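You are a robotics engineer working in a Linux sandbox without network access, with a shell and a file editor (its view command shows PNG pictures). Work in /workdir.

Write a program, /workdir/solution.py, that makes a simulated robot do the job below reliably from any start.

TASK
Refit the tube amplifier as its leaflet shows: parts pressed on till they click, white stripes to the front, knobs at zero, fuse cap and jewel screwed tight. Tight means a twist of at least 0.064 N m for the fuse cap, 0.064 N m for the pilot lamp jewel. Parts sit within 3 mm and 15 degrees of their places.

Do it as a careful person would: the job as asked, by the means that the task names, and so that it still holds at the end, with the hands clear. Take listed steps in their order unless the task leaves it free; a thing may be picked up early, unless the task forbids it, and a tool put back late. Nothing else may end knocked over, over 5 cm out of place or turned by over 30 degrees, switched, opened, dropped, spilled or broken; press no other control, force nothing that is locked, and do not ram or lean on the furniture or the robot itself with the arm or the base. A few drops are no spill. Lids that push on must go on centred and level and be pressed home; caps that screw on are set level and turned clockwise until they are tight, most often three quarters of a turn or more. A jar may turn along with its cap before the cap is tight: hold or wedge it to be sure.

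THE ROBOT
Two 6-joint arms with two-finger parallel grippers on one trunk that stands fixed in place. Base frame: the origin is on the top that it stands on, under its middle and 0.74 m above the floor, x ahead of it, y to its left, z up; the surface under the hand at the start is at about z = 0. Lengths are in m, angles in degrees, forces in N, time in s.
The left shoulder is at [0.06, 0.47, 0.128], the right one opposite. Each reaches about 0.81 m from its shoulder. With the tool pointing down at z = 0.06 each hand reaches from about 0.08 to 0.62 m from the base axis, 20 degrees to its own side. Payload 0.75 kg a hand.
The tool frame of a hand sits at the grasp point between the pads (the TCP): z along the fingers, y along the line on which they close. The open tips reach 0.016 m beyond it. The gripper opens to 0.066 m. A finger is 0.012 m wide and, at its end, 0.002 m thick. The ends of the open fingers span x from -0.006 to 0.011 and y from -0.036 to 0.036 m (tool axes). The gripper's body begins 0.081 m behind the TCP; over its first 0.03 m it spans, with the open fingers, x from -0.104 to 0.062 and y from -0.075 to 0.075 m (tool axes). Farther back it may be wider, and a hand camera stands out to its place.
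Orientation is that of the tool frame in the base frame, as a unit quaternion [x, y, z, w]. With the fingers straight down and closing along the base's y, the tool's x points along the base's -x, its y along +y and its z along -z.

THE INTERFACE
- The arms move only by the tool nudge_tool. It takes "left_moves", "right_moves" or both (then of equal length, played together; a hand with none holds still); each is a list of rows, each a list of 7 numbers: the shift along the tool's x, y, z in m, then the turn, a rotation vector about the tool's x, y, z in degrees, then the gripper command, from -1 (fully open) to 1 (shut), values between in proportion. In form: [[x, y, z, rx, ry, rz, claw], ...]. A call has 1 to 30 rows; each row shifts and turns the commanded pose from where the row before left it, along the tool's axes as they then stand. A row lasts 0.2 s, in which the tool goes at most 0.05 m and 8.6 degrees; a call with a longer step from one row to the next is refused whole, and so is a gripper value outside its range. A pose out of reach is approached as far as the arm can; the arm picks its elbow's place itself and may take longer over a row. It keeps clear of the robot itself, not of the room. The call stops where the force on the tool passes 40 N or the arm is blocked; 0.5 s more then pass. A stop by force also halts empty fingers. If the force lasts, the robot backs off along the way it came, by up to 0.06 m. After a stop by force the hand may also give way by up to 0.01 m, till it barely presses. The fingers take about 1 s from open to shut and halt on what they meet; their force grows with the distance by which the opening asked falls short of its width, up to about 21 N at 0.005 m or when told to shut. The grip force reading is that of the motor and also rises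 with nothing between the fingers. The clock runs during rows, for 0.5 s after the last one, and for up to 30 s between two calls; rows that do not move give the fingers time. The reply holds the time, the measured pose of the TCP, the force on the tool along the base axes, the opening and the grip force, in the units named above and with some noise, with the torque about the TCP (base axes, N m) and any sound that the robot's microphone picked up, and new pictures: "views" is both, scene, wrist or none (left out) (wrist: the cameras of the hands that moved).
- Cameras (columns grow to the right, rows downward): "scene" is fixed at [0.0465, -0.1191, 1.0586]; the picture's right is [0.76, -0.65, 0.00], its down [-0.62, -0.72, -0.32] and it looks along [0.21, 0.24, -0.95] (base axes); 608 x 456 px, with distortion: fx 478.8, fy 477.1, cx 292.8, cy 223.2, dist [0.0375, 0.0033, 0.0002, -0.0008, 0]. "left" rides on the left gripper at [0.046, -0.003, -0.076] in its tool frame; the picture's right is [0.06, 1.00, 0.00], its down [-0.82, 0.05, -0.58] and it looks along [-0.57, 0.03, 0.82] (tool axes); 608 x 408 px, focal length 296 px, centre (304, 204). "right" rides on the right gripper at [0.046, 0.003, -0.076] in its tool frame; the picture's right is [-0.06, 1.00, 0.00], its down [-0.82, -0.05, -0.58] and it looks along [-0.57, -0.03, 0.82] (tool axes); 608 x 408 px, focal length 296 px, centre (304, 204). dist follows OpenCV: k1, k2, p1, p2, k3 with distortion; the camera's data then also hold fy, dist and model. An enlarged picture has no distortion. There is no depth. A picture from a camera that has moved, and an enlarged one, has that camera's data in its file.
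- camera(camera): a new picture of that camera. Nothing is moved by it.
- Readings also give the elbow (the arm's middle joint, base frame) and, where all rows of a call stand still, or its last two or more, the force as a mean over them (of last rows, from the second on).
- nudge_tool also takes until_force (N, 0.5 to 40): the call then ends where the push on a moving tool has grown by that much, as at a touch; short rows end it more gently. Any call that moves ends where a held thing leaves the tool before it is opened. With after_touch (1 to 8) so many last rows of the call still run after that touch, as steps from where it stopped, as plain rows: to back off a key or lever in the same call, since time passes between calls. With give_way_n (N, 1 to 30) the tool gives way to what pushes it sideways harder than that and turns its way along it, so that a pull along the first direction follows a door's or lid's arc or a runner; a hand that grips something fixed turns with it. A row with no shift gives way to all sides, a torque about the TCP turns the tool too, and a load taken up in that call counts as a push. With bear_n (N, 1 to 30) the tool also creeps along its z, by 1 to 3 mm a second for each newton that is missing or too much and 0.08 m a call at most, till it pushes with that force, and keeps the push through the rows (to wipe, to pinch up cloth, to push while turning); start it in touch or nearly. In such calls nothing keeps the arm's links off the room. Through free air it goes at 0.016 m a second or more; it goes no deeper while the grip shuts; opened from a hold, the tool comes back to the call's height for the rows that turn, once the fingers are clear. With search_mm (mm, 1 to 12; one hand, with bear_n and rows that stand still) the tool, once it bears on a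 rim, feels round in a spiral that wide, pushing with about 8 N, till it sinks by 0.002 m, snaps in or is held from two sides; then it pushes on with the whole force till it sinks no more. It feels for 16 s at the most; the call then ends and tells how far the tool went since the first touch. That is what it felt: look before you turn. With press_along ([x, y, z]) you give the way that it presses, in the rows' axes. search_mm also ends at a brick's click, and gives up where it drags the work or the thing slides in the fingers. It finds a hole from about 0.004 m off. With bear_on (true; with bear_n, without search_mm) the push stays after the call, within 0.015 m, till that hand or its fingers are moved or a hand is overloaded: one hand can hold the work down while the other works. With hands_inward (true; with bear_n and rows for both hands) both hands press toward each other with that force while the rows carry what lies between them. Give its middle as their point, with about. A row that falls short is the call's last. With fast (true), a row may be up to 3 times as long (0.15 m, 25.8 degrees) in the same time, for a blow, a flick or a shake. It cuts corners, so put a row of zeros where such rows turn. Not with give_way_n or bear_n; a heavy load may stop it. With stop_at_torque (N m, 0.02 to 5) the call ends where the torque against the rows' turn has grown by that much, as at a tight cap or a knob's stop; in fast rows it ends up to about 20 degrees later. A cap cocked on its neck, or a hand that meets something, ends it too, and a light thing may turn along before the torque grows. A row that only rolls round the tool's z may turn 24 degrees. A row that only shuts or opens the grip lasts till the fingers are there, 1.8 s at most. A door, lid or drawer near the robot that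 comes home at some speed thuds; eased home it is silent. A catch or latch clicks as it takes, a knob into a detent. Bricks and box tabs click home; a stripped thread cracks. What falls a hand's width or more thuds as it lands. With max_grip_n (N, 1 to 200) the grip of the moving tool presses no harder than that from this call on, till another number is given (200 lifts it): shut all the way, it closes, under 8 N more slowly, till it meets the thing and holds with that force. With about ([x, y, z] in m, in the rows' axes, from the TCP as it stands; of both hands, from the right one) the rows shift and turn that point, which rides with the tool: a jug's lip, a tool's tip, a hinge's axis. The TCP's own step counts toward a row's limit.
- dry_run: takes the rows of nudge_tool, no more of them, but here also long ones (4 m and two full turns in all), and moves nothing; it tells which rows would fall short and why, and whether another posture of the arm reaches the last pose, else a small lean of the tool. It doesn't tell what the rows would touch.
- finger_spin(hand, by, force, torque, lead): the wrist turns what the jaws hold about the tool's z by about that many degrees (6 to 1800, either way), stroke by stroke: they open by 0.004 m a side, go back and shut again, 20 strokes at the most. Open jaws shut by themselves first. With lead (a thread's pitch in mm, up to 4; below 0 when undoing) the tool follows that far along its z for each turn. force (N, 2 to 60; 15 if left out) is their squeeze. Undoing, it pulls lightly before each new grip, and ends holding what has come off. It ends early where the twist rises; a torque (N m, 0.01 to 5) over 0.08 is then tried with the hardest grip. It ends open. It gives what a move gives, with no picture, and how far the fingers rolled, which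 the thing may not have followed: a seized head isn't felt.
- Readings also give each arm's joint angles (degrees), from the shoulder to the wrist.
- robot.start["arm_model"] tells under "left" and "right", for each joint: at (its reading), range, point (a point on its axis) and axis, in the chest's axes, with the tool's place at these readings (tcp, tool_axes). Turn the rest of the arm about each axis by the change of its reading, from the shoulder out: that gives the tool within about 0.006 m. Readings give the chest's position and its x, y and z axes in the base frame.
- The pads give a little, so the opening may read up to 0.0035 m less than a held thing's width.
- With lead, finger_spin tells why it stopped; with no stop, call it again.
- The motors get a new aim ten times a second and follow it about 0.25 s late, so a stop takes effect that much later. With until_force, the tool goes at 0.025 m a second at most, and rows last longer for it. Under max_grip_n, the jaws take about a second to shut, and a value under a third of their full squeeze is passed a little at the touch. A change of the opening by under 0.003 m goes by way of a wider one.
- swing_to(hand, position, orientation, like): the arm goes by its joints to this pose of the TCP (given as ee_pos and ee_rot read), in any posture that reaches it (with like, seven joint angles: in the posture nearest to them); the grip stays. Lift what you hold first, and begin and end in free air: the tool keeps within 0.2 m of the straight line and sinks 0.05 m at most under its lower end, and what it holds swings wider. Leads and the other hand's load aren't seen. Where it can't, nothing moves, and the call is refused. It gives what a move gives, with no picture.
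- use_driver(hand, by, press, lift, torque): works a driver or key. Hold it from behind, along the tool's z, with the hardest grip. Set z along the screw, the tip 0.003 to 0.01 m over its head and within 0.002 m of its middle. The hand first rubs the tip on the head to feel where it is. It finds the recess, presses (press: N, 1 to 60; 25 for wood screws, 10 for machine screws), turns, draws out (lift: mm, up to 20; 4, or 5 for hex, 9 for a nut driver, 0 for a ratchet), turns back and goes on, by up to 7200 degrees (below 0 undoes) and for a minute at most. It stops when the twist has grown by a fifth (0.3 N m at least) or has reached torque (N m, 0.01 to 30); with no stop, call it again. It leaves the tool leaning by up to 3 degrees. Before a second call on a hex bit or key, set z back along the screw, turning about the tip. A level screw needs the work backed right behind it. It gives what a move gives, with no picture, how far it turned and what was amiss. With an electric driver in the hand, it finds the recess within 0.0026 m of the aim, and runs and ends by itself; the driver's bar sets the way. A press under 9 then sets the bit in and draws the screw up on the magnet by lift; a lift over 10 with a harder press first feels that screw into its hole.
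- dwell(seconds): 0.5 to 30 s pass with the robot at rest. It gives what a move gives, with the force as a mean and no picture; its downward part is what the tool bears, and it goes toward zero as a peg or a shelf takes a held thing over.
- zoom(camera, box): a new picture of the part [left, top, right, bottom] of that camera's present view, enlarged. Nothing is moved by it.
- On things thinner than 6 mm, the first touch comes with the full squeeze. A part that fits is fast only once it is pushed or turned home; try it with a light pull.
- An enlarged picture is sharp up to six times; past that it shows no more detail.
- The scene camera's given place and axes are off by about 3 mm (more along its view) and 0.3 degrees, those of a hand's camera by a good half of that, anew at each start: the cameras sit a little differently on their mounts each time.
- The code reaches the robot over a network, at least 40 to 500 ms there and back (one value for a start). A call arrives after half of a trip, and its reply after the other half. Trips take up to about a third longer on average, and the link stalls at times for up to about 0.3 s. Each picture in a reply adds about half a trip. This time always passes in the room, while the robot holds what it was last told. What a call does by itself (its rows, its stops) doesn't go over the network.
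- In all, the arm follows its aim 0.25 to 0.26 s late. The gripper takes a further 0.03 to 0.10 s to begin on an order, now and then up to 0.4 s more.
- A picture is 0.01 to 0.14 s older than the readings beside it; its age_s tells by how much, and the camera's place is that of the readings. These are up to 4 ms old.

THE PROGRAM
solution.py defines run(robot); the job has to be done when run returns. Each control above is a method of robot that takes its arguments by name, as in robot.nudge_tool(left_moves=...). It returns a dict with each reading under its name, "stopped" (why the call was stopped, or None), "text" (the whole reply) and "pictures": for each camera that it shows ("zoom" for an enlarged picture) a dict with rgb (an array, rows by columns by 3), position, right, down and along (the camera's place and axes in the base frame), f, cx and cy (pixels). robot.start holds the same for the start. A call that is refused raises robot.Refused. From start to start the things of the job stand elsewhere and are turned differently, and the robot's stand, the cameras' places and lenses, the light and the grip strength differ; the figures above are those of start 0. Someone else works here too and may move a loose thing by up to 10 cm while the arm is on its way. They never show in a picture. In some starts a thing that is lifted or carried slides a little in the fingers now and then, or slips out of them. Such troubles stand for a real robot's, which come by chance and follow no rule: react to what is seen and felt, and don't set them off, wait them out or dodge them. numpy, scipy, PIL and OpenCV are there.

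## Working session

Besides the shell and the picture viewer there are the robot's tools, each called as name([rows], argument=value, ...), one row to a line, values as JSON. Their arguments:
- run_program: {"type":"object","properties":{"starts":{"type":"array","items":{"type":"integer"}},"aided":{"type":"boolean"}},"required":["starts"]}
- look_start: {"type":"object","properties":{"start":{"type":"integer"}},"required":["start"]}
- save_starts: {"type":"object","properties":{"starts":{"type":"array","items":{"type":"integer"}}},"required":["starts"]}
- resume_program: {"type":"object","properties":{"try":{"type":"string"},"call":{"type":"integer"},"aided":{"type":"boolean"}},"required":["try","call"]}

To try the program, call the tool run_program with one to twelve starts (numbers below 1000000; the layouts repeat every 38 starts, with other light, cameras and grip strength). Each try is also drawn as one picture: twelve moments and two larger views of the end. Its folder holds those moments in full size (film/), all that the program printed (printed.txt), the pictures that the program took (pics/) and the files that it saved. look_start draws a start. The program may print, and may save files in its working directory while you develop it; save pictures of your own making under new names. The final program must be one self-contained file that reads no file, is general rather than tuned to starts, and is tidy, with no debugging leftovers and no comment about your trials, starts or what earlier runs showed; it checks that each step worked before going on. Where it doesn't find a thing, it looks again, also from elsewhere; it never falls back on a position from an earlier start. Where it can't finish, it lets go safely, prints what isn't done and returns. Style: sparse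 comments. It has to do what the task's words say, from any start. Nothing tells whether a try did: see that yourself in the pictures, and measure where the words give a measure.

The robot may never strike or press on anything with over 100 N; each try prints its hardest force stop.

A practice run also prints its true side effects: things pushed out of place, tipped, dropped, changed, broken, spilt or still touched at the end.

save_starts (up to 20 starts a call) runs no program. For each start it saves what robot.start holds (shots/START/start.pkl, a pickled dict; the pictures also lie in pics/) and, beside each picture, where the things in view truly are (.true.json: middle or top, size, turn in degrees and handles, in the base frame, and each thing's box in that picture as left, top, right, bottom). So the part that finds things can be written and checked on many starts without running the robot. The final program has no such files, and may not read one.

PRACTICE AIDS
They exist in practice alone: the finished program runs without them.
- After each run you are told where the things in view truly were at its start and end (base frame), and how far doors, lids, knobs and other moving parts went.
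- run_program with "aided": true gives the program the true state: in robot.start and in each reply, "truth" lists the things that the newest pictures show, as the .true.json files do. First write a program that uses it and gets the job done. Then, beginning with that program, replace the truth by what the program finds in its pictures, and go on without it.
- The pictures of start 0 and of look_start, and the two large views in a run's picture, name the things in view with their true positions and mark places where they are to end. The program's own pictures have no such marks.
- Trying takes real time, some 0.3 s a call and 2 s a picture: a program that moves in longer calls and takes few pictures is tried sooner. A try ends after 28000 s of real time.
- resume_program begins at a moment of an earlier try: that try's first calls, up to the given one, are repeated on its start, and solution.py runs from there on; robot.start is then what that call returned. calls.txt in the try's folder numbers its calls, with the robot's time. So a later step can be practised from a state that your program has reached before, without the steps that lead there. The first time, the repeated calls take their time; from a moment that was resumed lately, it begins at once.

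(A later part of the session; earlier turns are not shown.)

View /tmp/f284_b.png

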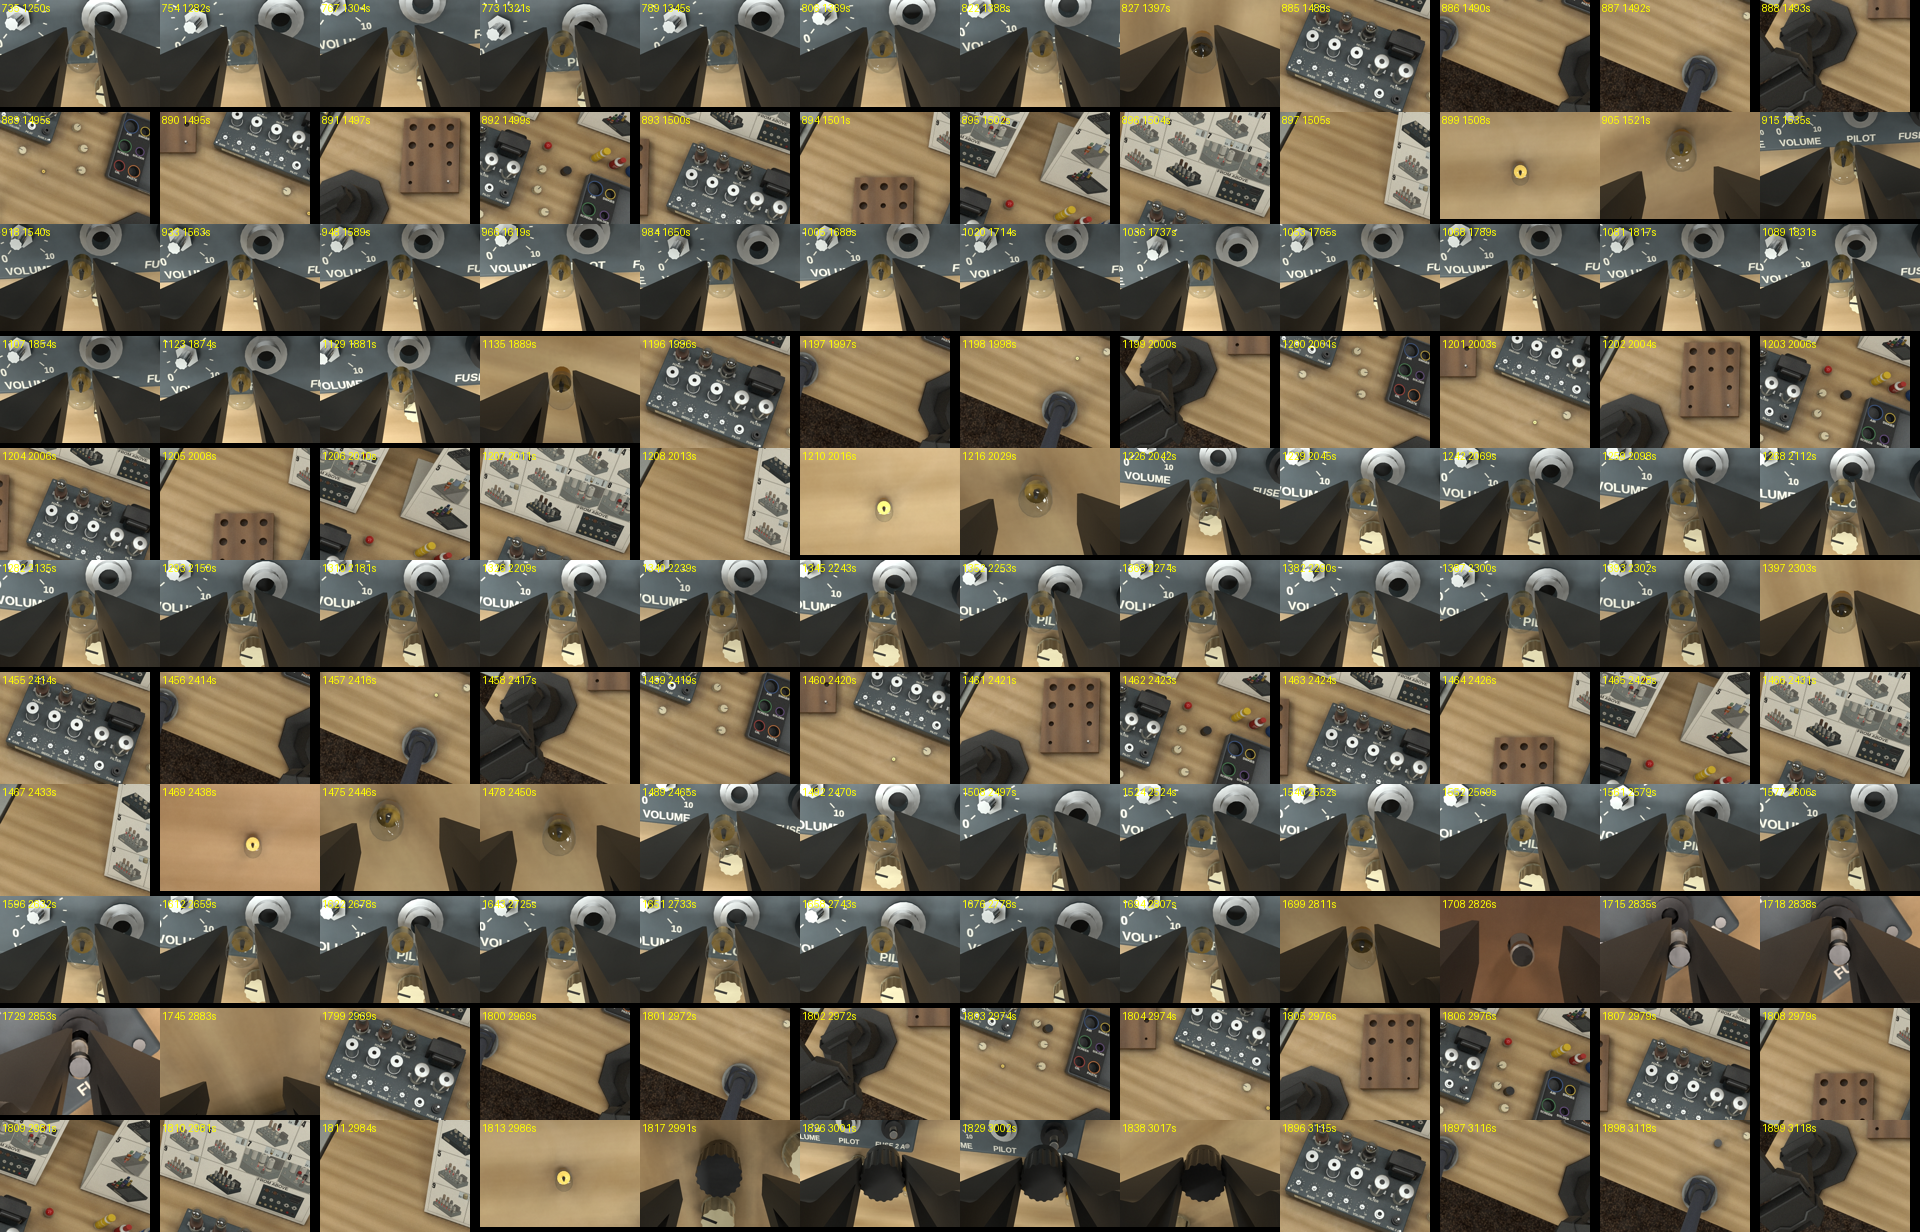

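View /tmp/f284_c.png

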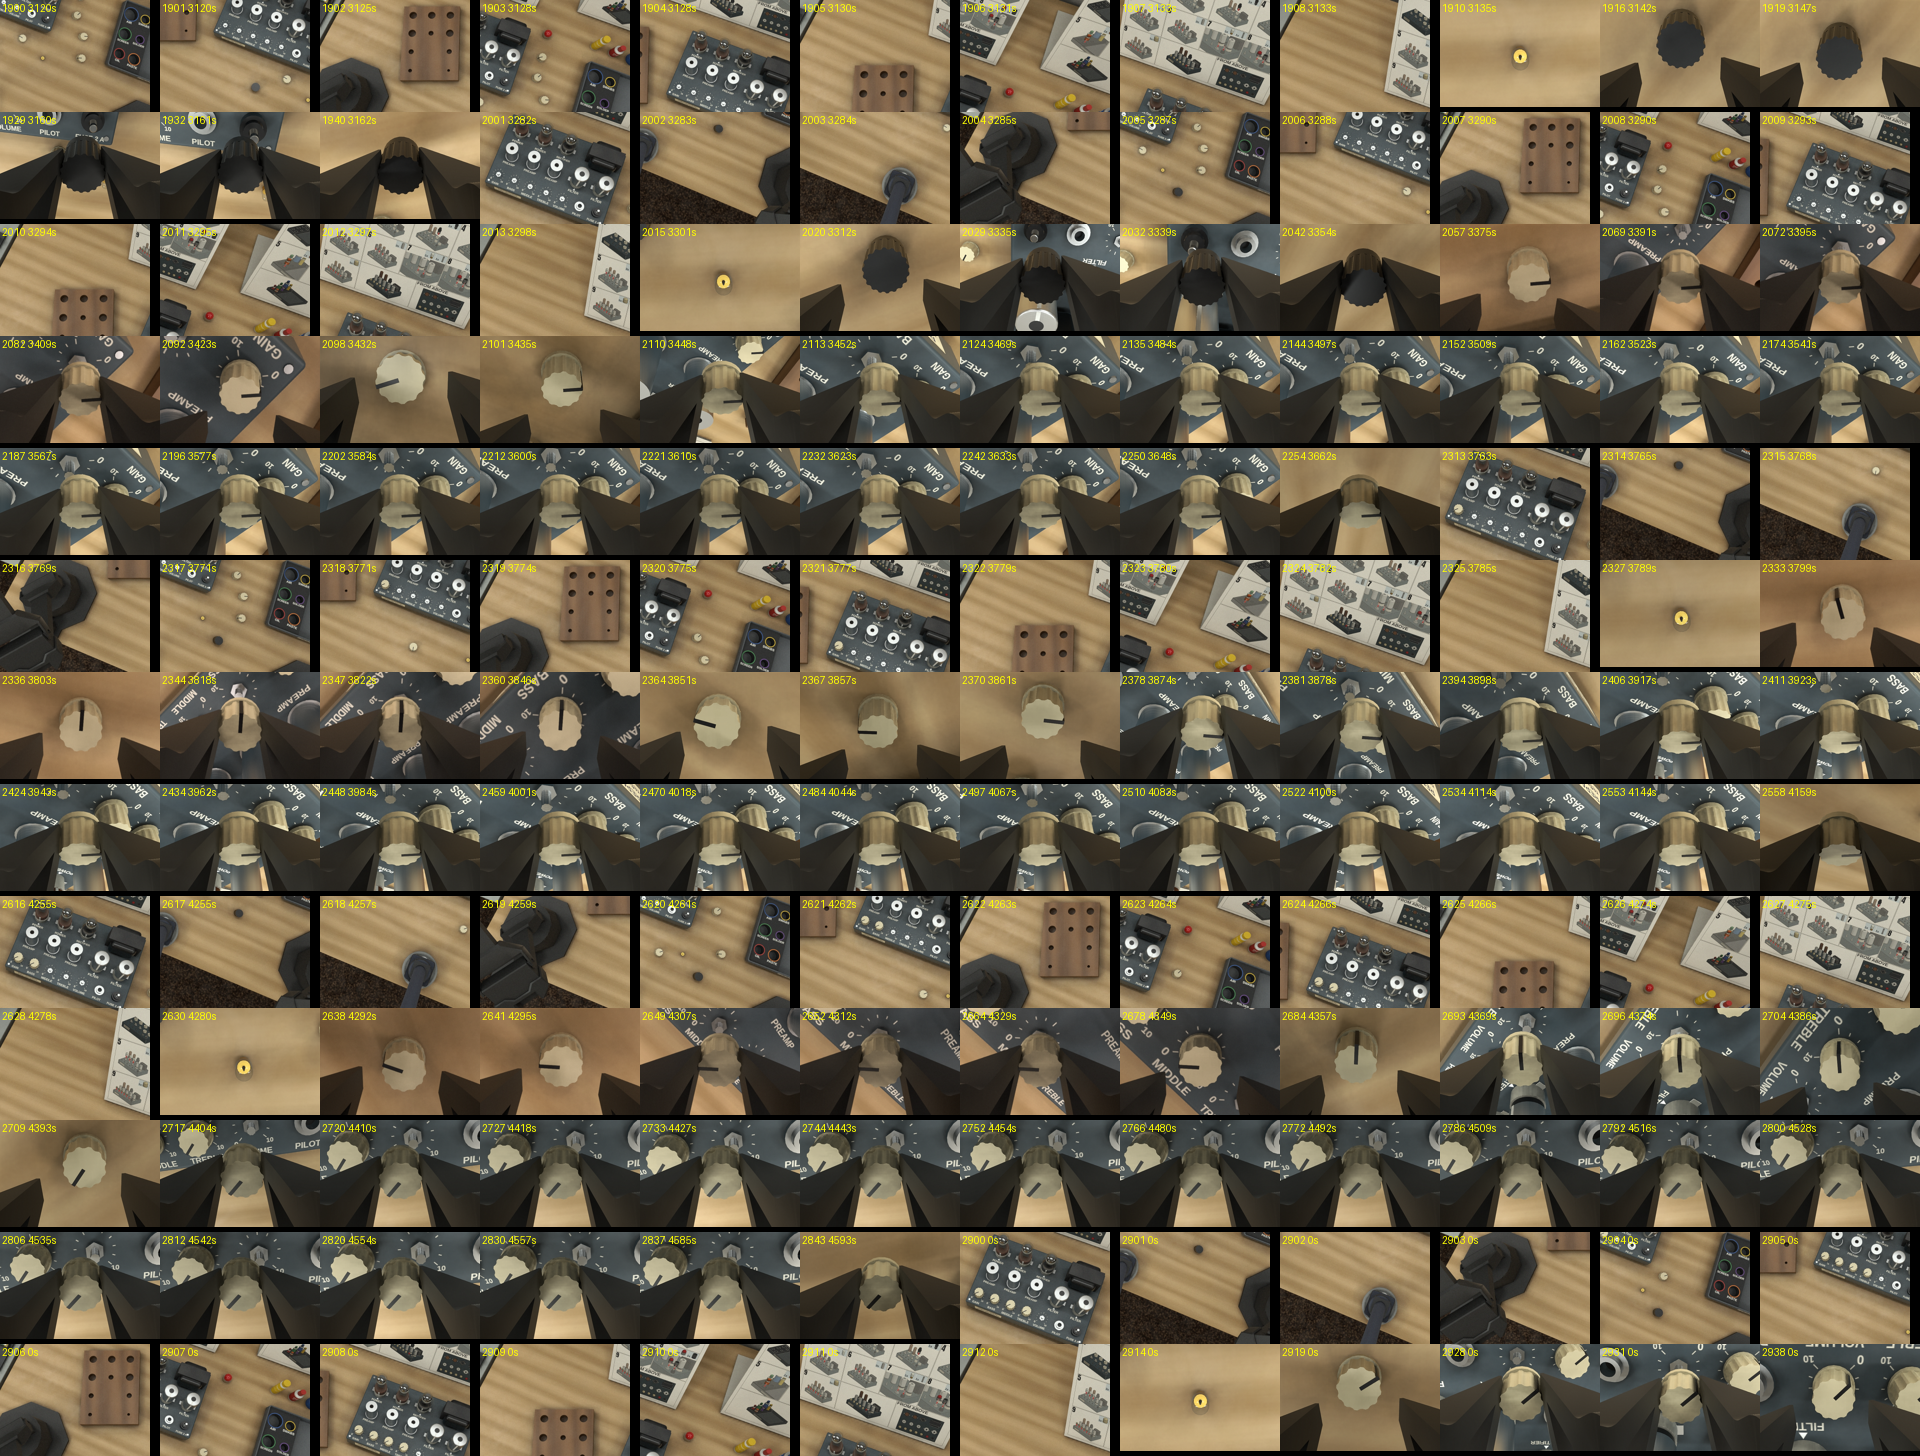

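```bash
cd /workdir && sed -n 760,1148p solution.py
```

```text
# ---------------------------------------------------------------- the arms

# Unknowns of an arm: joint offsets, turn and shift of its camera, sag of the joints under weight.
SPREAD = np.r_[.015, .015, .02, .03, .03, .04, [.003] * 3, [.002] * 3, 1e-6, .002, .004, .004, .006, 1e-6]
GIVE = rad([.5, .112, .17, 1., .55, 2.4])
SLACK, LOADED_SLACK = rad([.15, .18, .33, .12, .17, .19]), rad([0, .095, 0, 0, 0, 0])
Knock = namedtuple('Knock', 'time tool')


class Trouble(Exception):
    """A step has not worked."""


class Blocked(Trouble):
    """The hand has met something."""


class Arm:
    def __init__(self, robot, side):
        self.robot, self.side, self.sign = robot, side, 1 if side == 'right' else -1
        self.errors = np.zeros(len(SPREAD))
        self.claw, self.bias = -1., np.zeros(6)
        self.read(robot.start)
        self.sounds, self.knock = [], Knock(0, self.reading)
        self.aim = chain(self.sign, self.q - self.droop(self.q))[0]
        self.mount = inv(self.reading) @ reported(robot.start['pictures'][side])

    def read(self, reply):
        get = lambda key: np.array(reply[f'{self.side}_{key}'])
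        self.reply, self.width, self.force = reply, float(get('width')), get('wrist_force')
        told, T = rad(np.delete(get('joint angles'), 2)), pose(Rot.from_quat(get('ee_rot')).as_matrix(), get('ee_pos'))

        def misfit(q):
            F, elbow = chain(self.sign, q)[:2]
            return np.r_[(q - told) / .0005, gap(F, T) / np.repeat([.0006, .0001], 3), (elbow - get('elbow')) / .0002]

        r, J = jacobian(misfit, told)
        self.q = told - np.linalg.lstsq(J, r, rcond=None)[0]
        self.reading = chain(self.sign, self.q)[0]

    def listen(self, reply):
        for line in reply['text'].splitlines():
            sounds = re.findall('snap|pop', line) if line.startswith('heard') else []
            self.sounds += sounds
            if 'pop' in sounds:
                self.knock = Knock(reply['t'], self.tool())

    def clicked(self, since):
        """Whether the last sound after the first so many is a click."""
        return self.sounds[since:][-1:] == ['snap']

    def tool(self, q=None, errors=None):
        """True tool pose at these joint readings."""
        q, e = self.q if q is None else q, self.errors if errors is None else errors
        return chain(self.sign, q + e[:6] + e[12:] * weight_torque(self.sign, q))[0]

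    def eye(self, errors=None):
        return shifted(self.mount, (self.errors if errors is None else errors)[6:12])

    def joints(self, T, margin=rad(3)):
        """Joint readings that give this true tool pose, or None."""
        q = solve(self.sign, T)
        if q is not None:
            q = q - self.errors[:6] - self.errors[12:] * weight_torque(self.sign, q)
            if (q > LIMITS[0] + margin).all() and (q < LIMITS[1] - margin).all():
                return q

    def nearest(self, T, q):
        for _ in range(3):
            r, J = jacobian(lambda x: gap(chain(self.sign, x)[0], T), q)
            q = q - np.linalg.solve(J.T @ J + 1e-7 * np.eye(6), J.T @ r)
        return q

    def view(self, pic):
        q = self.nearest(reported(pic) @ inv(self.mount), self.q)
        view = View(pic, self.tool(q) @ self.eye(), q)
        for side in (-1, 1):
            view.cover(apply(self.tool(q), finger(self.width + .001, side)))
        return view

    def look(self):
        reply = self.robot.camera(camera=self.side)
        return self.view(reply['pictures'][self.side])

    def zoom(self, points, margin=.1):
        return self.view(enlarge(self.robot, self.side, self.tool() @ self.eye(), points, margin))

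    def vantage(self, target, yaw, height=.33):
        """Joint readings from which the camera has this point in the part of its picture that the fingers leave free."""
        ray = rz(yaw) @ [np.sin(rad(13)), 0, -np.cos(rad(13))]
        eye = target + ray * (height - target[2]) / ray[2]
        for _ in range(50):
            R = swing(ray, unit(target - eye)) @ downward(yaw)
            T = pose(R, eye - R @ self.mount[:3, 3])
            q = self.joints(T, rad(8))
            if q is not None and T[0, 3] < .52:
                return q
            eye[:2] += .01 * unit(shoulder(self.sign)[:2] + [.2, .1 * self.sign] - eye[:2])

    def send(self, aims, **options):
        """Run through these aims (poses as the motors read them), a row each."""
        for i in range(0, len(aims), 30):
            rows, last = [], self.aim
            for T in aims[i:i + 30]:
                D = inv(last) @ T
                rows.append([*map(float, D[:3, 3]), *map(float, deg(rotvec(D[:3, :3]))), float(self.claw)])
                last = T
            try:
                self.read(self.robot.nudge_tool(**{self.side + '_moves': rows}, **options))
            except self.robot.Refused as refusal:
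                raise Trouble(refusal)
            self.aim = last
            self.listen(self.reply)
            if self.reply['stopped']:
                self.aim, self.bias = self.reading, np.zeros(6)
                if 'torque grew' in self.reply['stopped']:
                    return False
                raise Blocked(self.reply['stopped'])
        return True

    def droop(self, q):
        return weight_torque(self.sign, q) * GIVE

    def slack(self, q):
        return SLACK + LOADED_SLACK * np.abs(weight_torque(self.sign, q))

    def pushing(self, q, force):
        """How far the aims lead the joints when the tool presses down."""
        return -force * GIVE * jacobian(lambda x: chain(self.sign, x)[0][2, 3:], q)[1][0]

    def between(self, a, b, step):
        """Poses from joint angles a to b, a row apart."""
        d = gap(chain(self.sign, b)[0], chain(self.sign, a)[0])
        n = int(max(norm(d[3:]) / step, np.abs(b - a).max() / rad(8))) + 1
        while True:
            leg = [chain(self.sign, a + (b - a) * k / n)[0] for k in range(n + 1)]
            steps = np.array([gap(y, x) for x, y in zip(leg, leg[1:])])
            if norm(steps[:, 3:], axis=1).max() < .048 and norm(steps[:, :3], axis=1).max() < rad(8.4):
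                return leg[1:]
            n += 1

    def follow(self, path, step=.035, rest=0, free=True, push=0.):
        """Move through these joint readings, leading each joint by its friction."""
        aims, last, aimed = [], self.q, self.nearest(self.aim, self.q)
        start, lead, run = self.q, aimed - self.q + self.droop(self.q) - self.bias, np.zeros(6)
        for q in path:
            d = q - last
            going = np.abs(d) > rad(.02)
            run = np.where(going, np.where(d * run > 0, run + d, d), run)
            turned = np.where(going, np.sign(d) * self.slack(q), lead)
            if (np.abs(turned - lead) > self.slack(q)).any():
                aimed, before = aimed + (turned - lead) * .8, aimed
                aims += self.between(before, aimed, .035)
            lead, last, before = turned, q, aimed
            aimed = q + lead + self.bias - self.droop(q)
            aims += self.between(before, aimed, step)
        if push:
            aims += self.between(aimed, aimed + self.pushing(last, push), .003)
        self.send(aims + aims[-1:] * rest)
        if free:
            slid = (np.abs(run) > rad(.15)) & (np.abs(self.q - start) > rad(.08)) | (run != 0) & (np.abs(run) < rad(1))
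            self.bias = self.bias + np.where(slid, .3, 0) * (last - self.q)
            offset = aimed - self.q + self.droop(self.q)
            self.bias = np.clip(self.bias, offset - 1.5 * self.slack(last), offset + 1.5 * self.slack(last))
            if (np.abs(self.bias) > self.slack(last) + rad(.2)).any():
                self.aim, self.bias = chain(self.sign, aimed - self.bias)[0], np.zeros(6)

    def line(self, T, step=.003, rest=1, **options):
        """Move the tool straight to this true pose."""
        start = self.tool()
        d = gap(T, start)
        n = int(max(norm(d[3:]) / .02, norm(d[:3]) / rad(8))) + 1
        path = [self.joints(shifted(start, d * k / n), -rad(2)) for k in range(1, n + 1)]
        if path[-1] is None:
            raise Trouble('out of reach')
        self.follow([q for q in path if q is not None], step, rest, **options)

    def within_reach(self, T, tip=np.zeros(3), leans=sorted(np.r_[-30:-6:2, -6:6:.5, 6:70:2], key=abs)):
        """This pose, leant about a point of the tool as far as the arm needs, or None."""
        axis, point = np.cross(unit((T[:3, 3] - shoulder(self.sign)) * [1, 1, 0]), UP), apply(T, tip)
        turns = (turn(axis * rad(lean)) @ T[:3, :3] for lean in leans)
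        return first(P if self.joints(P, 0) is not None else None for P in (pose(R, point - R @ tip) for R in turns))

    def column(self, T, height):
        """Joint readings from this pose straight up to a height, or None."""
        path = []
        for z in np.linspace(T[2, 3], height, int(abs(height - T[2, 3]) / .025) + 2):
            P = self.within_reach(pose(T[:3, :3], [*T[:2, 3], z]))
            if P is None:
                return None
            path.append(self.joints(P, 0))
        return path

    def reach(self, T, tip, within, step=.003):
        """Go to a pose, and closely with this point of the tool."""
        T = self.within_reach(T, tip)
        if T is None:
            raise Trouble('out of reach')
        if norm(apply(self.tool(), tip) - apply(T, tip)) > within or norm(gap(self.tool(), T)[:3]) > rad(1.2):
            self.line(T, step)
        self.align(T, tip, within)

    def lift(self, height, step=.005, rest=0):
        path = self.column(self.tool(), self.tool()[2, 3] + height)
        if path is None:
            raise Trouble('out of reach')
        self.follow(path[1:], step, rest, free=False)

    def rise(self, T, step, rest):
        """Go up or down to a pose near by."""
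        path = self.column(T, T[2, 3])
        if path is None:
            raise Trouble('out of reach')
        self.follow(path[:1], step, rest)

    def align(self, T, tip, within):
        """Bring a point of the tool to its place in this pose; the last bit is taken up in the wrist."""
        goal = apply(T, tip)
        for k in range(9):
            miss = apply(self.tool(), tip) - goal
            if norm(miss[:2]) < within * (1 + k / 8) and abs(miss[2]) < max(.002, 2 * within):
                return
            if norm(miss) > .002 and norm(self.force) > 14:
                raise Blocked('something is in the way')
            q = self.joints(T, -rad(2))
            if q is None or norm(miss[:2]) > .003 or norm(gap(self.tool(), T)[:2]) > rad(1.2):
                self.line(T)
                continue
            kept = 1 if abs(miss[2]) > .002 else 3
            q[:kept] = self.q[:kept]
            for _ in range(2):
                miss, J = jacobian(lambda x: apply(self.tool(x), tip) - goal, q)
                q[3:5] -= np.linalg.lstsq(J[:2, 3:5], miss[:2], rcond=None)[0]
            self.follow([np.where(np.abs(q - self.q) * .25 < .6 * within, self.q, q)], .003, 1)

    def lower(self, tip, height, push=0.):
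        """Move straight down till a point of the tool is at this height; gives how far it stays above."""
        above = lambda: apply(self.tool(), tip)[2] - height
        with suppress(Blocked):
            self.line(moved(self.tool(), -UP * max(above(), .0005)), rest=2 if push else 1, free=False, push=push)
        return above()

    def relax(self, push=0.):
        easy = self.q + self.bias - self.droop(self.q)
        self.send(self.between(self.nearest(self.aim, self.q), easy + self.pushing(self.q, push), .004))

    def open(self, opening):
        if abs(self.width - opening) > .002 or self.claw == 1:
            self.grip(opening, max_grip_n=200)

    def grip(self, opening, roll=0., step=22, **options):
        """Set the fingers, then turn clockwise by the last joint alone; tells whether it went the whole way."""
        self.claw, n = float(np.clip(1 - 2 * opening / .066, -1, 1)), int(np.ceil(abs(roll) / rad(step)))
        return self.send([self.aim @ pose(rz(angle)) for angle in np.linspace(0, roll, n + 1)], **options)

PARKED, AWAY = rad([10, -30, 110, 0, 85, 10]), rad([-50, -45, 105, 0, 85, 0])
# Yaw and pitch of the hand, distance and slant of its camera, and the point of the deck that it looks at.
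POSTURES = [(0, 10, .3, 25, 0, 0), (-60, 20, .24, 25, 0, .04), (-100, -5, .24, 20, -.03, .06), (-50, -20, .22, 5, -.03, .06),
            (20, 25, .24, 40, -.02, .04), (-30, 45, .26, 60, -.02, .02), (-70, 5, .19, 15, -.04, .09), (10, -5, .19, 10, -.05, .09)]
LANES = (.38, .17), (-.28, -.07)


class Cell:
    """Both arms and the chassis, fitted to the pictures of its print."""

    def __init__(self, robot):
        self.robot, self.print = robot, Print()
        self.arms = [Arm(robot, 'left'), Arm(robot, 'right')]
        self.chassis, self.sightings, self.surveys = None, [], 0

    def sight(self, arm, view, rough=False):
        guesses = self.print.search(view) if self.chassis is None else [self.chassis]
        if rough and self.chassis is not None:
            guesses = guesses + self.print.search(view)
        for C in guesses:
            found = self.print.locate(view, inv(C) @ view.T, rough)
            if found:
                T, cov, _ = found
                whiten = np.linalg.cholesky(inv(4 * cov + np.diag(np.repeat([.001, .0003], 3) ** 2))).T
                self.sightings.append((arm, view.q, T, whiten))
                if self.chassis is None:
                    C = view.T @ inv(T)
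                    self.chassis = pose(rz(np.arctan2(C[1, 0], C[0, 0])), [*C[:2, 3], DECK])
                return T

    def calibrate(self):
        spread = np.r_[1, 1, 1, SPREAD, SPREAD]
        C = self.chassis
        x = np.r_[C[:2, 3], np.arctan2(C[1, 0], C[0, 0]), self.arms[0].errors, self.arms[1].errors]
        n = len(SPREAD)
        for _ in range(3):
            A, b = np.diag(spread ** -2), x / spread ** 2
            for arm, q, T, whiten in self.sightings:
                k = np.r_[0:3, 3 + n * self.arms.index(arm) + np.arange(n)]
                r, J = jacobian(lambda y: whiten @ gap(
                    inv(pose(rz(y[2]), [*y[:2], DECK])) @ arm.tool(q, y[3:]) @ arm.eye(y[3:]), T), x[k])
                w = 1 / (1 + r @ r / 25) if _ else 1
                A[np.ix_(k, k)] += w * J.T @ J
                b[k] += w * J.T @ r
            x = x - np.linalg.solve(A, b)
        self.chassis = pose(rz(x[2]), [*x[:2], DECK])
        self.arms[0].errors, self.arms[1].errors = x[3:3 + n], x[3 + n:]

    def learn(self):
        """Views of the chassis from many postures, by which the arms are calibrated."""
        views = []
        for arm in self.arms:
            arm.follow([PARKED])
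        for arm in self.arms:
            for yaw, pitch, distance, slant, x, y in POSTURES:
                target = apply(pose(p=[.35, .03, DECK]) if self.chassis is None else self.chassis, [x, -arm.sign * y, 0])
                yaw = rad(-arm.sign * yaw)
                R = downward(yaw, rad(pitch))
                p = target - distance * rz(yaw) @ [np.sin(rad(slant)), 0, -np.cos(rad(slant))] - R @ arm.mount[:3, 3]
                p[2] = max(p[2], .17)
                inward = unit((shoulder(arm.sign) - p) * [1, 1, 0])
                q = first(arm.joints(pose(R, p + k * .01 * inward)) for k in range(30))
                if q is not None:
                    arm.follow([q], rest=4)
                    views.append((arm, arm.look()))
                    if self.sight(*views[-1], True) is not None:
                        self.calibrate()
            arm.follow([PARKED])
        return views

    def survey(self):
        """Views of the whole bench from both hands and from the fixed camera, from other places each time."""
        taken, odd = self.learn() if self.chassis is None else [], self.surveys % 2
        self.surveys += 1
        for arm, lanes in zip(self.arms, LANES):
            for j, y in enumerate(lanes):
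                for x in (.13, .22, .31, .4, .5, .6)[::1 - 2 * j]:
                    q = arm.vantage(np.array([x + .03 * odd, y, 0]), rad(25 * (j ^ odd)) * arm.sign)
                    if q is not None:
                        arm.follow([q], rest=3)
                        taken.append((arm, arm.look()))
                        self.sight(*taken[-1])
            arm.follow([AWAY])
        if self.chassis is None:
            raise Trouble('the chassis is not seen')
        self.calibrate()
        for arm, view in taken:
            view.T = arm.tool(view.q) @ arm.eye()
        cameras = [[view for owner, view in taken if owner is arm] for arm in self.arms] + [self.overview()]
        for views in filter(None, cameras):
            wood = bench_hue(views)
            for view in views:
                view.wood = wood
        return sum(cameras, [])

    def overview(self):
        """Enlarged pictures from the fixed camera, placed by the print on the deck."""
        def tile(points):
            pic = enlarge(self.robot, 'scene', reported(self.robot.start['pictures']['scene']), points, 0)
            return View(pic, reported(pic))

        deck = tile(apply(self.chassis, corners([-.095, -.15, 0], [.095, .15, 0])))
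        found = first(self.print.locate(deck, inv(self.chassis) @ deck.T, rough, [.006, .004]) for rough in (False, True))
        if found is None:
            return []
        mend = self.chassis @ found[0] @ inv(deck.T)
        rows = (.06, .27, .48) if self.surveys == 1 else (-.08, .11, .3, .48)
        views = [deck] + [tile(corners([x, y, 0], [x + .21, y + .31, .05])) for x in rows for y in (-.38, -.07, .24)]
        for view in views:
            view.T = mend @ view.T
            for arm in self.arms:
                for hull in arm_hulls(arm.sign, arm.q):
                    view.cover(hull)
        return views

    def closeup(self, points):
        """An enlarged picture of these points from high above, or None."""
        middle = points.mean(0)
        arm = self.arms[int(middle[1] < 0)]
        way = middle - shoulder(arm.sign)
        q = arm.vantage(middle, np.arctan2(way[1], way[0]) * (middle[0] < .1))
        if q is not None:
            arm.follow([q], rest=4)
            view = arm.zoom(points)
            arm.follow([AWAY])
            return view

    def offset(self, arm):
        """How far the chassis, as this hand now sees it, lies from where it is reckoned; None if the print is not seen."""
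        view = arm.look()
        T = self.sight(arm, view)
        return None if T is None else view.T @ inv(self.chassis @ T)
```

```bash
cd /workdir && sed -n 93,376p solution.py
```

```text
# ---------------------------------------------------------------- arm geometry

LIMITS = rad([[-175, -104, 24, -118, 12, -175], [175, 70, 178, 118, 126, 175]])
UPPER, FORE, HAND = np.array([.0596, 0, .3]), .3, .1998


def shoulder(sign):
    return np.array([.06, -.47 * sign, .128])


def chain(sign, q):
    """Tool pose, elbow, wrist and the joint axes."""
    A = rz(sign * q[0]) @ ry(q[1])
    B = A @ ry(q[2])
    C = B @ rz(sign * q[3]) @ ry(q[4])
    elbow = shoulder(sign) + A @ UPPER
    wrist = elbow + FORE * B[:, 2]
    axes = np.array([sign * UP, A[:, 1], A[:, 1], sign * B[:, 2], C[:, 1], sign * C[:, 2]])
    return pose(C @ rz(sign * q[5]), wrist + HAND * C[:, 2]), elbow, wrist, axes


def solve(sign, T):
    """Joint angles for a tool pose, or None."""
    w = T[:3, 3] - HAND * T[:3, 2] - shoulder(sign)
    waist, upper, bend = np.arctan2(w[1], w[0]), norm(UPPER), np.arctan2(UPPER[0], UPPER[2])
    c = (w @ w - upper ** 2 - FORE ** 2) / (2 * upper * FORE)
    if abs(c) > .995:
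        return None
    e = np.arccos(c)
    lift = np.arctan2(norm(w[:2]), w[2]) - np.arctan2(FORE * np.sin(e), upper + FORE * c) - bend
    M = (rz(waist) @ ry(lift + e + bend)).T @ T[:3, :3]
    return np.array([sign * waist, lift, e + bend, sign * np.arctan2(M[1, 2], M[0, 2]),
                     np.arccos(np.clip(M[2, 2], -1, 1)), sign * np.arctan2(M[2, 1], -M[2, 0])])


def weight_torque(sign, q):
    T, elbow, wrist, axes = chain(sign, q)
    base = shoulder(sign)
    hand = .7 * apply(T, [-.01, 0, -.12])
    fore = .35 * (elbow + wrist)
    upper = .8 * (.3 * base + .7 * elbow)
    lever = np.array([0 * base, hand + fore + upper - 2.2 * base, hand + fore - 1.4 * elbow] + [hand - .7 * wrist] * 3)
    return 9.8 * (lever[:, 0] * axes[:, 1] - lever[:, 1] * axes[:, 0])


# Sections of a finger (mm): height above the TCP, span along x, thickness.
FINGER = np.array([(-16, -3.5, 8.5, 2), (0, -9, 14, 10), (20, -16, 21, 20), (45, -25, 30, 27), (55, -18, 22, 27), (75, -18, 22, 27)])
BODY = [(-18, 22, 75, 75), (42, 64, 12, 72), (-34, 64, 22, 97), (-110, -34, 26, 97), (-35, 35, 35, 150), (-35, 35, 35, 190)]


def finger(opening, side):
    h = np.r_[-16:44:4., 45, 55, 65, 75]
    x0, x1, thick = (np.interp(h, FINGER[:, 0], column)[:, None] for column in FINGER[:, 1:].T)
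    along, across = np.array([0, .25, .5, .75, 1, 0, .25, .5, .75, 1, 0, 1]), np.repeat([0, 1, .5], [5, 5, 2])
    return np.stack(np.broadcast_arrays(x0 + (x1 - x0) * along, side * (500 * opening + thick * across), -h[:, None]), -1).reshape(-1, 3) / 1000


@lru_cache(64)
def hand_points(opening):
    plates = [[(x, y, -h) for x in np.linspace(x0, x1, int((x1 - x0) / 10) + 2) for y in np.linspace(-w, w, int(w / 5) + 2)]
              for x0, x1, w, h in BODY]
    return np.concatenate([finger(opening, -1), finger(opening, 1), np.concatenate(plates) / 1000])


def arm_hulls(sign, q):
    T, elbow, wrist, _ = chain(sign, q)
    joints, cube = [shoulder(sign) * [1, 1, 0], shoulder(sign), elbow, wrist], corners([-.035] * 3, [.035] * 3)
    return [np.r_[a + cube, b + cube] for a, b in zip(joints, joints[1:])] + [apply(T, hand_points(.066))]


# ---------------------------------------------------------------- pictures

def lookup(image, U):
    flat = np.resize(U.astype(np.float32), (-(-U[..., 0].size // 1024), 1024, 2))
    out = cv2.remap(image, flat, None, cv2.INTER_LINEAR, borderMode=cv2.BORDER_REPLICATE)
    return out.reshape(-1, *image.shape[2:])[:U[..., 0].size].reshape(*U.shape[:-1], *image.shape[2:])


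class View:
    """A picture with its camera; T is the camera's pose in the frame being worked in."""

    def __init__(self, pic, T, q=None):
        self.rgb, self.T, self.q = np.ascontiguousarray(pic['rgb'], np.uint8), T, q
        self.K = np.array([[pic['f'], 0, pic['cx'] - .5], [0, pic['f'], pic['cy'] - .5], [0, 0, 1]])
        self.floor = np.float32(.08 * np.percentile(self.grey[::4, ::4], 85) + 1)
        self.blocks, self.wood = [], None
        self.open = np.ones((len(self.rgb) // 4 + 1, self.rgb.shape[1] // 4 + 1), np.uint8)

    def cover(self, points):
        """Leave out what lies behind the hull of these points."""
        hull = cv2.convexHull(np.int32(np.clip(self.project(points), -1e4, 1e4) / 4))
        cv2.fillConvexPoly(self.open, hull, 0)

    @property
    def grey(self):
        return cv2.transform(self.rgb.astype(np.float32), np.full((1, 3), 1 / 3))

    @lru_cache(8)
    def layer(self, level):
        return cv2.GaussianBlur(cv2.log(self.rgb + self.floor), (0, 0), 2 ** (level / 2))

    @lru_cache(8)
    def crests(self, level, spread):
        """Edges of any contrast, as vectors of twice their angle."""
        sigma, add = 2 ** (level / 2), np.ones((1, 3))
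        gx, gy = (cv2.Sobel(self.layer(level), -1, i, 1 - i, scale=sigma / 3.2) for i in (1, 0))
        xx, yy, xy = (cv2.transform(a * b, add) for a, b in ((gx, gx), (gy, gy), (gx, gy)))
        field = np.dstack([xx - yy, 2 * xy]) / (cv2.dilate(xx + yy, np.ones((2 * round(1.5 * sigma) + 1,) * 2)) + .0012)[..., None]
        return cv2.GaussianBlur(field, (0, 0), spread) * np.float32(np.hypot(1, spread / (.7 * sigma)))

    def sample(self, U, blur):
        """Logarithm of the colour at these pixels."""
        return lookup(self.layer(round(2 * np.log2(max(blur, .6)))), U)

    def project(self, X, T=None):
        T = self.T if T is None else T
        c = (np.asarray(X) - T[:3, 3]) @ T[:3, :3]
        return c[..., :2] / np.maximum(c[..., 2:], 1e-3) * self.K[0, 0] + self.K[:2, 2]

    def inside(self, U, margin=1):
        return ((U >= margin) & (U <= np.array(self.rgb.shape[1::-1]) - 1 - margin)).all(-1)

    def shows(self, U):
        return self.inside(U) & (lookup(self.open, U / 4) > 0)


def reported(pic):
    return pose(Rot.from_matrix(np.array([pic['right'], pic['down'], pic['along']]).T).as_matrix(), pic['position'])


def enlarge(robot, camera, T, points, margin):
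    """An enlarged picture of these points from a camera at pose T."""
    lens, c = robot.start['pictures'][camera], apply(inv(T), points)
    U = c[:, :2] / np.maximum(c[:, 2:], 1e-3) * lens['f'] + [lens['cx'], lens['cy']]
    size = np.array(lens['rgb'].shape[1::-1])
    half = size / 2 * np.clip((np.ptp(U, axis=0) * (1 + margin) / size).max(), 1 / 6, .98)
    middle = np.clip((U.min(0) + U.max(0)) / 2, half, size - half)
    reply = robot.zoom(camera=camera, box=[int(v) for v in np.r_[middle - half, middle + half]])
    return reply['pictures']['zoom']


def corners(low, high):
    return np.array([[x, y, z] for x in (low[0], high[0]) for y in (low[1], high[1]) for z in (low[2], high[2])])


def vertex(y):
    return .5 * (y[0] - y[2]) / np.minimum(y[0] - 2 * y[1] + y[2], -1e-9)


# ---------------------------------------------------------------- the chassis and its print

DECK = .056
DIALS, FRONT_ROW = [-125, -84, -43, -2, 39], 66
WORDS = [('POWER', -112.3, -28.3, 7.73), ('POWER', -52.3, -28.3, 7.73), ('RECTIFIER', 7.8, -28.35, 6.63),
         ('PREAMP', -112.2, 31.55, 7.3), ('PREAMP', -57.15, 31.55, 7.3), ('PREAMP', -2.1, 31.5, 7.3),
         ('FILTER', 57.7, 39.5, 7.58), ('FILTER', 115.6, 39.5, 7.58), ('GAIN', -125.1, 88.55, 7.2),
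         ('BASS', -84.2, 88.55, 7.2), ('MIDDLE', -43.25, 88.55, 7.44), ('TREBLE', -2.3, 88.55, 7.44),
         ('VOLUME', 38.75, 88.4, 7.11), ('PILOT', 82.65, 88.4, 7.2), ('FUSE 2', 121.15, 88.45, 6.96)]
ARROWS = [(-112, -35.1), (-52, -35.1), (8, -35.1), (57.9, 32.75), (115.8, 32.75)]
ADVANCE = dict(zip('ABCDEFGILMNOPRSTUVW 012', [.722, .722, .722, .722, .667, .611, .778, .278, .611, .833, .722, .778,
                                               .667, .722, .667, .611, .722, .667, .944, .278, .556, .556, .556]))


def on_deck(u, v, h=0):
    """Chassis frame (m) from millimetres to the right, to the front and up from the deck's middle."""
    return np.array([-v, -u, h]) / 1000


def lettering(text, em):
    out = np.zeros((round(.7 * em), round(sum(ADVANCE[c] for c in text) * em)), np.float32)
    x = 0
    for c in text:
        if c != ' ':
            glyph = cv2.putText(np.zeros((200, 200), np.uint8), c, (30, 160), cv2.FONT_HERSHEY_SIMPLEX, 5, 255, 25)
            a, b, w, h = cv2.boundingRect(glyph)
            i = round(x + em * (.01 if c in 'ATVW' else .04 if c in 'COGS012' else .067))
            j = round(x + em * (ADVANCE[c] - (.067 if c in 'IMNU' else .01 if c in 'ATVW' else .035)))
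            out[:, i:j] = cv2.resize(glyph[b:b + h, a:a + w], (j - i, len(out)), interpolation=cv2.INTER_AREA) / 255
        x += ADVANCE[c] * em
    return out


class Print:
    """The white print on the deck, used to tell where a camera is."""
    U, V = 180, 125

    def __init__(self):
        s = 12
        sheet = np.zeros((2 * self.V * s, 2 * self.U * s), np.float32)

        def fill(points):
            cv2.fillConvexPoly(sheet, np.int32(np.round(((np.array(points) + [self.U, self.V]) * s - .5) * 16)), 1., shift=4)

        def write(text, u, v, em):
            w = lettering(text, em * s)
            x, y = round((u + self.U) * s - w.shape[1] / 2), round((v + self.V) * s - w.shape[0] / 2)
            sheet[y:y + w.shape[0], x:x + w.shape[1]] = w
            return w.shape[1] / s

        self.large, self.small = [], []
        for text, u, v, em in WORDS:
            w = write(text, u, v, em)
            self.large.append((u, v, w / 2 + 1, 4))
            self.small += [(u + k * w / 4, v, w / 4 + .5, 3.8) for k in (-1, 1)]
        for u, v in ARROWS:
            fill([(u, v - 2.9), (u + 3.3, v + 2.7), (u - 3.3, v + 2.7)])
            self.small.append((u, v + .8, 5, 3))
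        for u in DIALS:
            write('0', u - 14, 79.9, 6.9)
            write('10', u + 13.2, 79.9, 5.7)
            for k in range(-5, 6):
                d = np.array([np.sin(rad(27 * k)), -np.cos(rad(27 * k))])
                n, c, r = d[::-1] * [.45, -.45], np.array([u, FRONT_ROW + .05]), 14.5 if k % 5 else 15.6
                fill([c + 12.2 * d + n, c + r * d + n, c + r * d - n, c + 12.2 * d - n])
            self.large += [(u, 53, 13, 4.5), (u, 79.3, 17, 4.8)]
            self.small += [(u, 53.2, 8, 3.8), (u - 12.7, 64, 3.3, 8.5), (u + 12.7, 64, 3.3, 8.5),
                           (u - 12.4, 78.7, 4.8, 5), (u + 12.4, 78.7, 5, 5)]
        self.sheets = {k: cv2.GaussianBlur(cv2.resize(sheet, None, fx=k / s, fy=k / s, interpolation=cv2.INTER_AREA),
                                           (0, 0), max(.7, .45 * k)) for k in (1, 2, 4)}

    @staticmethod
    def flatten(view, T, s, U, V):
        A = np.array([[0, -1 / s, V - .5 / s], [-1 / s, 0, U - .5 / s], [0, 0, 1000]]) / 1000
        H = view.K @ inv(T)[:3][:, [0, 1, 3]] @ A
        return cv2.warpPerspective(view.grey, H, (2 * U * s, 2 * V * s), flags=cv2.WARP_INVERSE_MAP | cv2.INTER_CUBIC), H

    def match(self, view, T, s, patches, reach, least):
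        flat, H = self.flatten(view, T, s, self.U, self.V)
        r, X, U = int(np.ceil(reach * s)), [], []
        for u, v, a, b in patches:
            x0, x1, y0, y1 = [round(t * s) for t in (u - a + self.U, u + a + self.U, v - b + self.V, v + b + self.V)]
            h = H @ np.array([[x0, x1, x0, x1], [y0, y0, y1, y1], [1, 1, 1, 1]])
            if h[2].min() <= 0 or not view.inside((h[:2] / h[2]).T).all():
                continue
            m = cv2.matchTemplate(flat[y0 - r:y1 + r, x0 - r:x1 + r], self.sheets[s][y0:y1, x0:x1], cv2.TM_CCOEFF_NORMED)
            _, score, _, (j, k) = cv2.minMaxLoc(m)
            if score > least and 0 < j < 2 * r and 0 < k < 2 * r:
                c = np.array([x0 + x1 - 1, y0 + y1 - 1]) / 2
                h = H @ np.r_[c + [j - r + vertex(m[k, j - 1:j + 2]), k - r + vertex(m[k - 1:k + 2, j])], 1]
                U.append(h[:2] / h[2])
                X.append(on_deck((c[0] + .5) / s - self.U, (c[1] + .5) / s - self.V))
        return np.array(X), np.array(U)

    def locate(self, view, guess, rough=False, doubt=None):
        """The camera's pose in the chassis frame with its covariance, or None."""
        stages = [(1, self.large, 16, .6, 1.5), (2, self.large, 6, .6, .7)] if rough else [(2, self.large, 5, .7, .5)]
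        sigma = np.repeat(doubt or ([.05, .01] if rough else [.006, .002]), 3)
        T = guess
        for s, patches, reach, least, noise in stages + [(2, self.small, 2.5, .7, .3), (4, self.small, 1, .75, .12)]:
            X, U = self.match(view, T, s, patches, reach, least)
            if len(X) < (3 if patches is self.large else 5):
                if rough or patches is self.small:
                    return None
                continue
            noise *= (view.K[0, 0] / 296) ** .8
            for scale in (32, 16, 8, 4, 2, 2, 2):
                r, J = jacobian(lambda x: (view.project(X, shifted(T, x)) - U).ravel() / noise, np.zeros(6))
                miss = norm(r.reshape(-1, 2), axis=1)
                w = np.repeat((1 + (miss / scale) ** 2) ** -2, 2)
                A = J.T @ (J * w[:, None])
                T = shifted(T, -np.linalg.solve(A + np.diag(sigma ** -2), J.T @ (w * r) + gap(T, guess) / sigma ** 2))
        good = (miss < 3).sum()
        if good < max(10 if rough else 5, .65 * len(miss)):
            return None
        return T, inv(A + np.diag(sigma ** -2) / 100), good

    def search(self, view):
        """Rough pose of the chassis in the view's frame."""
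        def band(im):
            im = cv2.GaussianBlur(im, (0, 0), 2)
            return cv2.resize(im - cv2.GaussianBlur(im, (0, 0), 6), None, fx=.5, fy=.5, interpolation=cv2.INTER_AREA)

        marks, found, light = band(self.sheets[1][25:-25, 25:-25]), [], view.grey.mean()
        for yaw in range(-42, 43, 3):
            C = pose(rz(rad(yaw)), [.36, .03, DECK])
            flat = self.flatten(view, inv(C) @ view.T, 1, 340, 270)[0]
            ground = cv2.morphologyEx(flat, cv2.MORPH_OPEN, np.ones((5, 5)))
            thin = np.clip((flat - ground) / (np.abs(ground) + .12 * light), 0, .6)
            _, score, _, (j, k) = cv2.minMaxLoc(cv2.matchTemplate(band(thin), marks, cv2.TM_CCORR))
            found.append((score, C @ pose(p=on_deck(2 * j + 155 - 340, 2 * k + 100 - 270))))
        return [C for _, C in sorted(found, key=lambda t: -t[0])[:4]]


# ---------------------------------------------------------------- shapes of the parts
```

```bash
cd /workdir && for d in runs/038_start* runs/036_start*; do a=$(ls -tr --time-style=+%H:%M -l $d/pics | sed -n 2p | awk '{print $6}'); b=$(ls -tr --time-style=+%H:%M -l $d/pics | tail -1 | awk '{print $6}'); echo $d $a $b $(wc -l < $d/calls.txt) $(tail -1 $d/calls.txt); done; nproc; ls tools; ls src* -d
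```

```text
runs/038_start275 00:00 00:00 904 904 1496.2 s nudge_tool
runs/038_start277 00:00 00:00 973 973 1654.7 s nudge_tool
runs/038_start283 00:00 00:00 1188 1188 1954.8 s nudge_tool
runs/038_start284 00:00 00:00 2860 2860 4622.6 s nudge_tool
runs/038_start287 00:00 00:00 891 891 1633.0 s nudge_tool
runs/038_start288 00:00 00:00 1374 1374 2293.5 s nudge_tool
runs/038_start289 00:00 00:00 1059 1059 2102.7 s nudge_tool
runs/038_start290 00:00 00:00 1039 1039 1774.9 s nudge_tool
runs/038_start291 00:00 00:00 1268 1268 2268.5 s nudge_tool
runs/038_start292 00:00 00:00 965 965 1675.5 s nudge_tool
runs/038_start293 00:00 00:00 878 878 1557.5 s nudge_tool
runs/038_start294 00:00 00:00 1081 1081 2121.5 s nudge_tool
runs/036_start229 00:00 00:00 863 863 1643.7 s nudge_tool
runs/036_start234 00:00 00:00 885 885 1798.8 s nudge_tool
runs/036_start236 00:00 00:00 1094 1094 1840.2 s nudge_tool
runs/036_start237 00:00 00:00 924 924 1694.4 s nudge_tool
runs/036_start238 00:00 00:00 923 923 1616.0 s nudge_tool
runs/036_start239 00:00 00:00 993 993 1646.4 s nudge_tool
runs/036_start240 00:00 00:00 1195 1195 2116.6 s nudge_tool
runs/036_start241 00:00 00:00 1137 1137 2005.9 s nudge_tool
runs/036_start242 00:00 00:00 976 976 1601.4 s nudge_tool
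runs/036_start243 00:00 00:00 1062 1062 2005.2 s nudge_tool
runs/036_start244 00:00 00:00 1027 1027 1788.9 s nudge_tool
runs/036_start257 00:00 00:00 1016 1016 1732.5 s nudge_tool
2
amp.py
base.py
dev.sh
ed.py
final.py
grid.py
kv.py
layouts.py
mk.sh
mock.py
pr.py
prof.py
sheet.py
stats.py
sum.py
surv.py
sv.py
tr.py
vis.py
src
src_027
src_029
src_030
src_031
src_033
src_035
src_036
src_038
```

save_starts(starts=[284])

```text
shots/284: start.pkl, pics/000_scene.true.json, pics/000_right.true.json, pics/000_left.true.json
```

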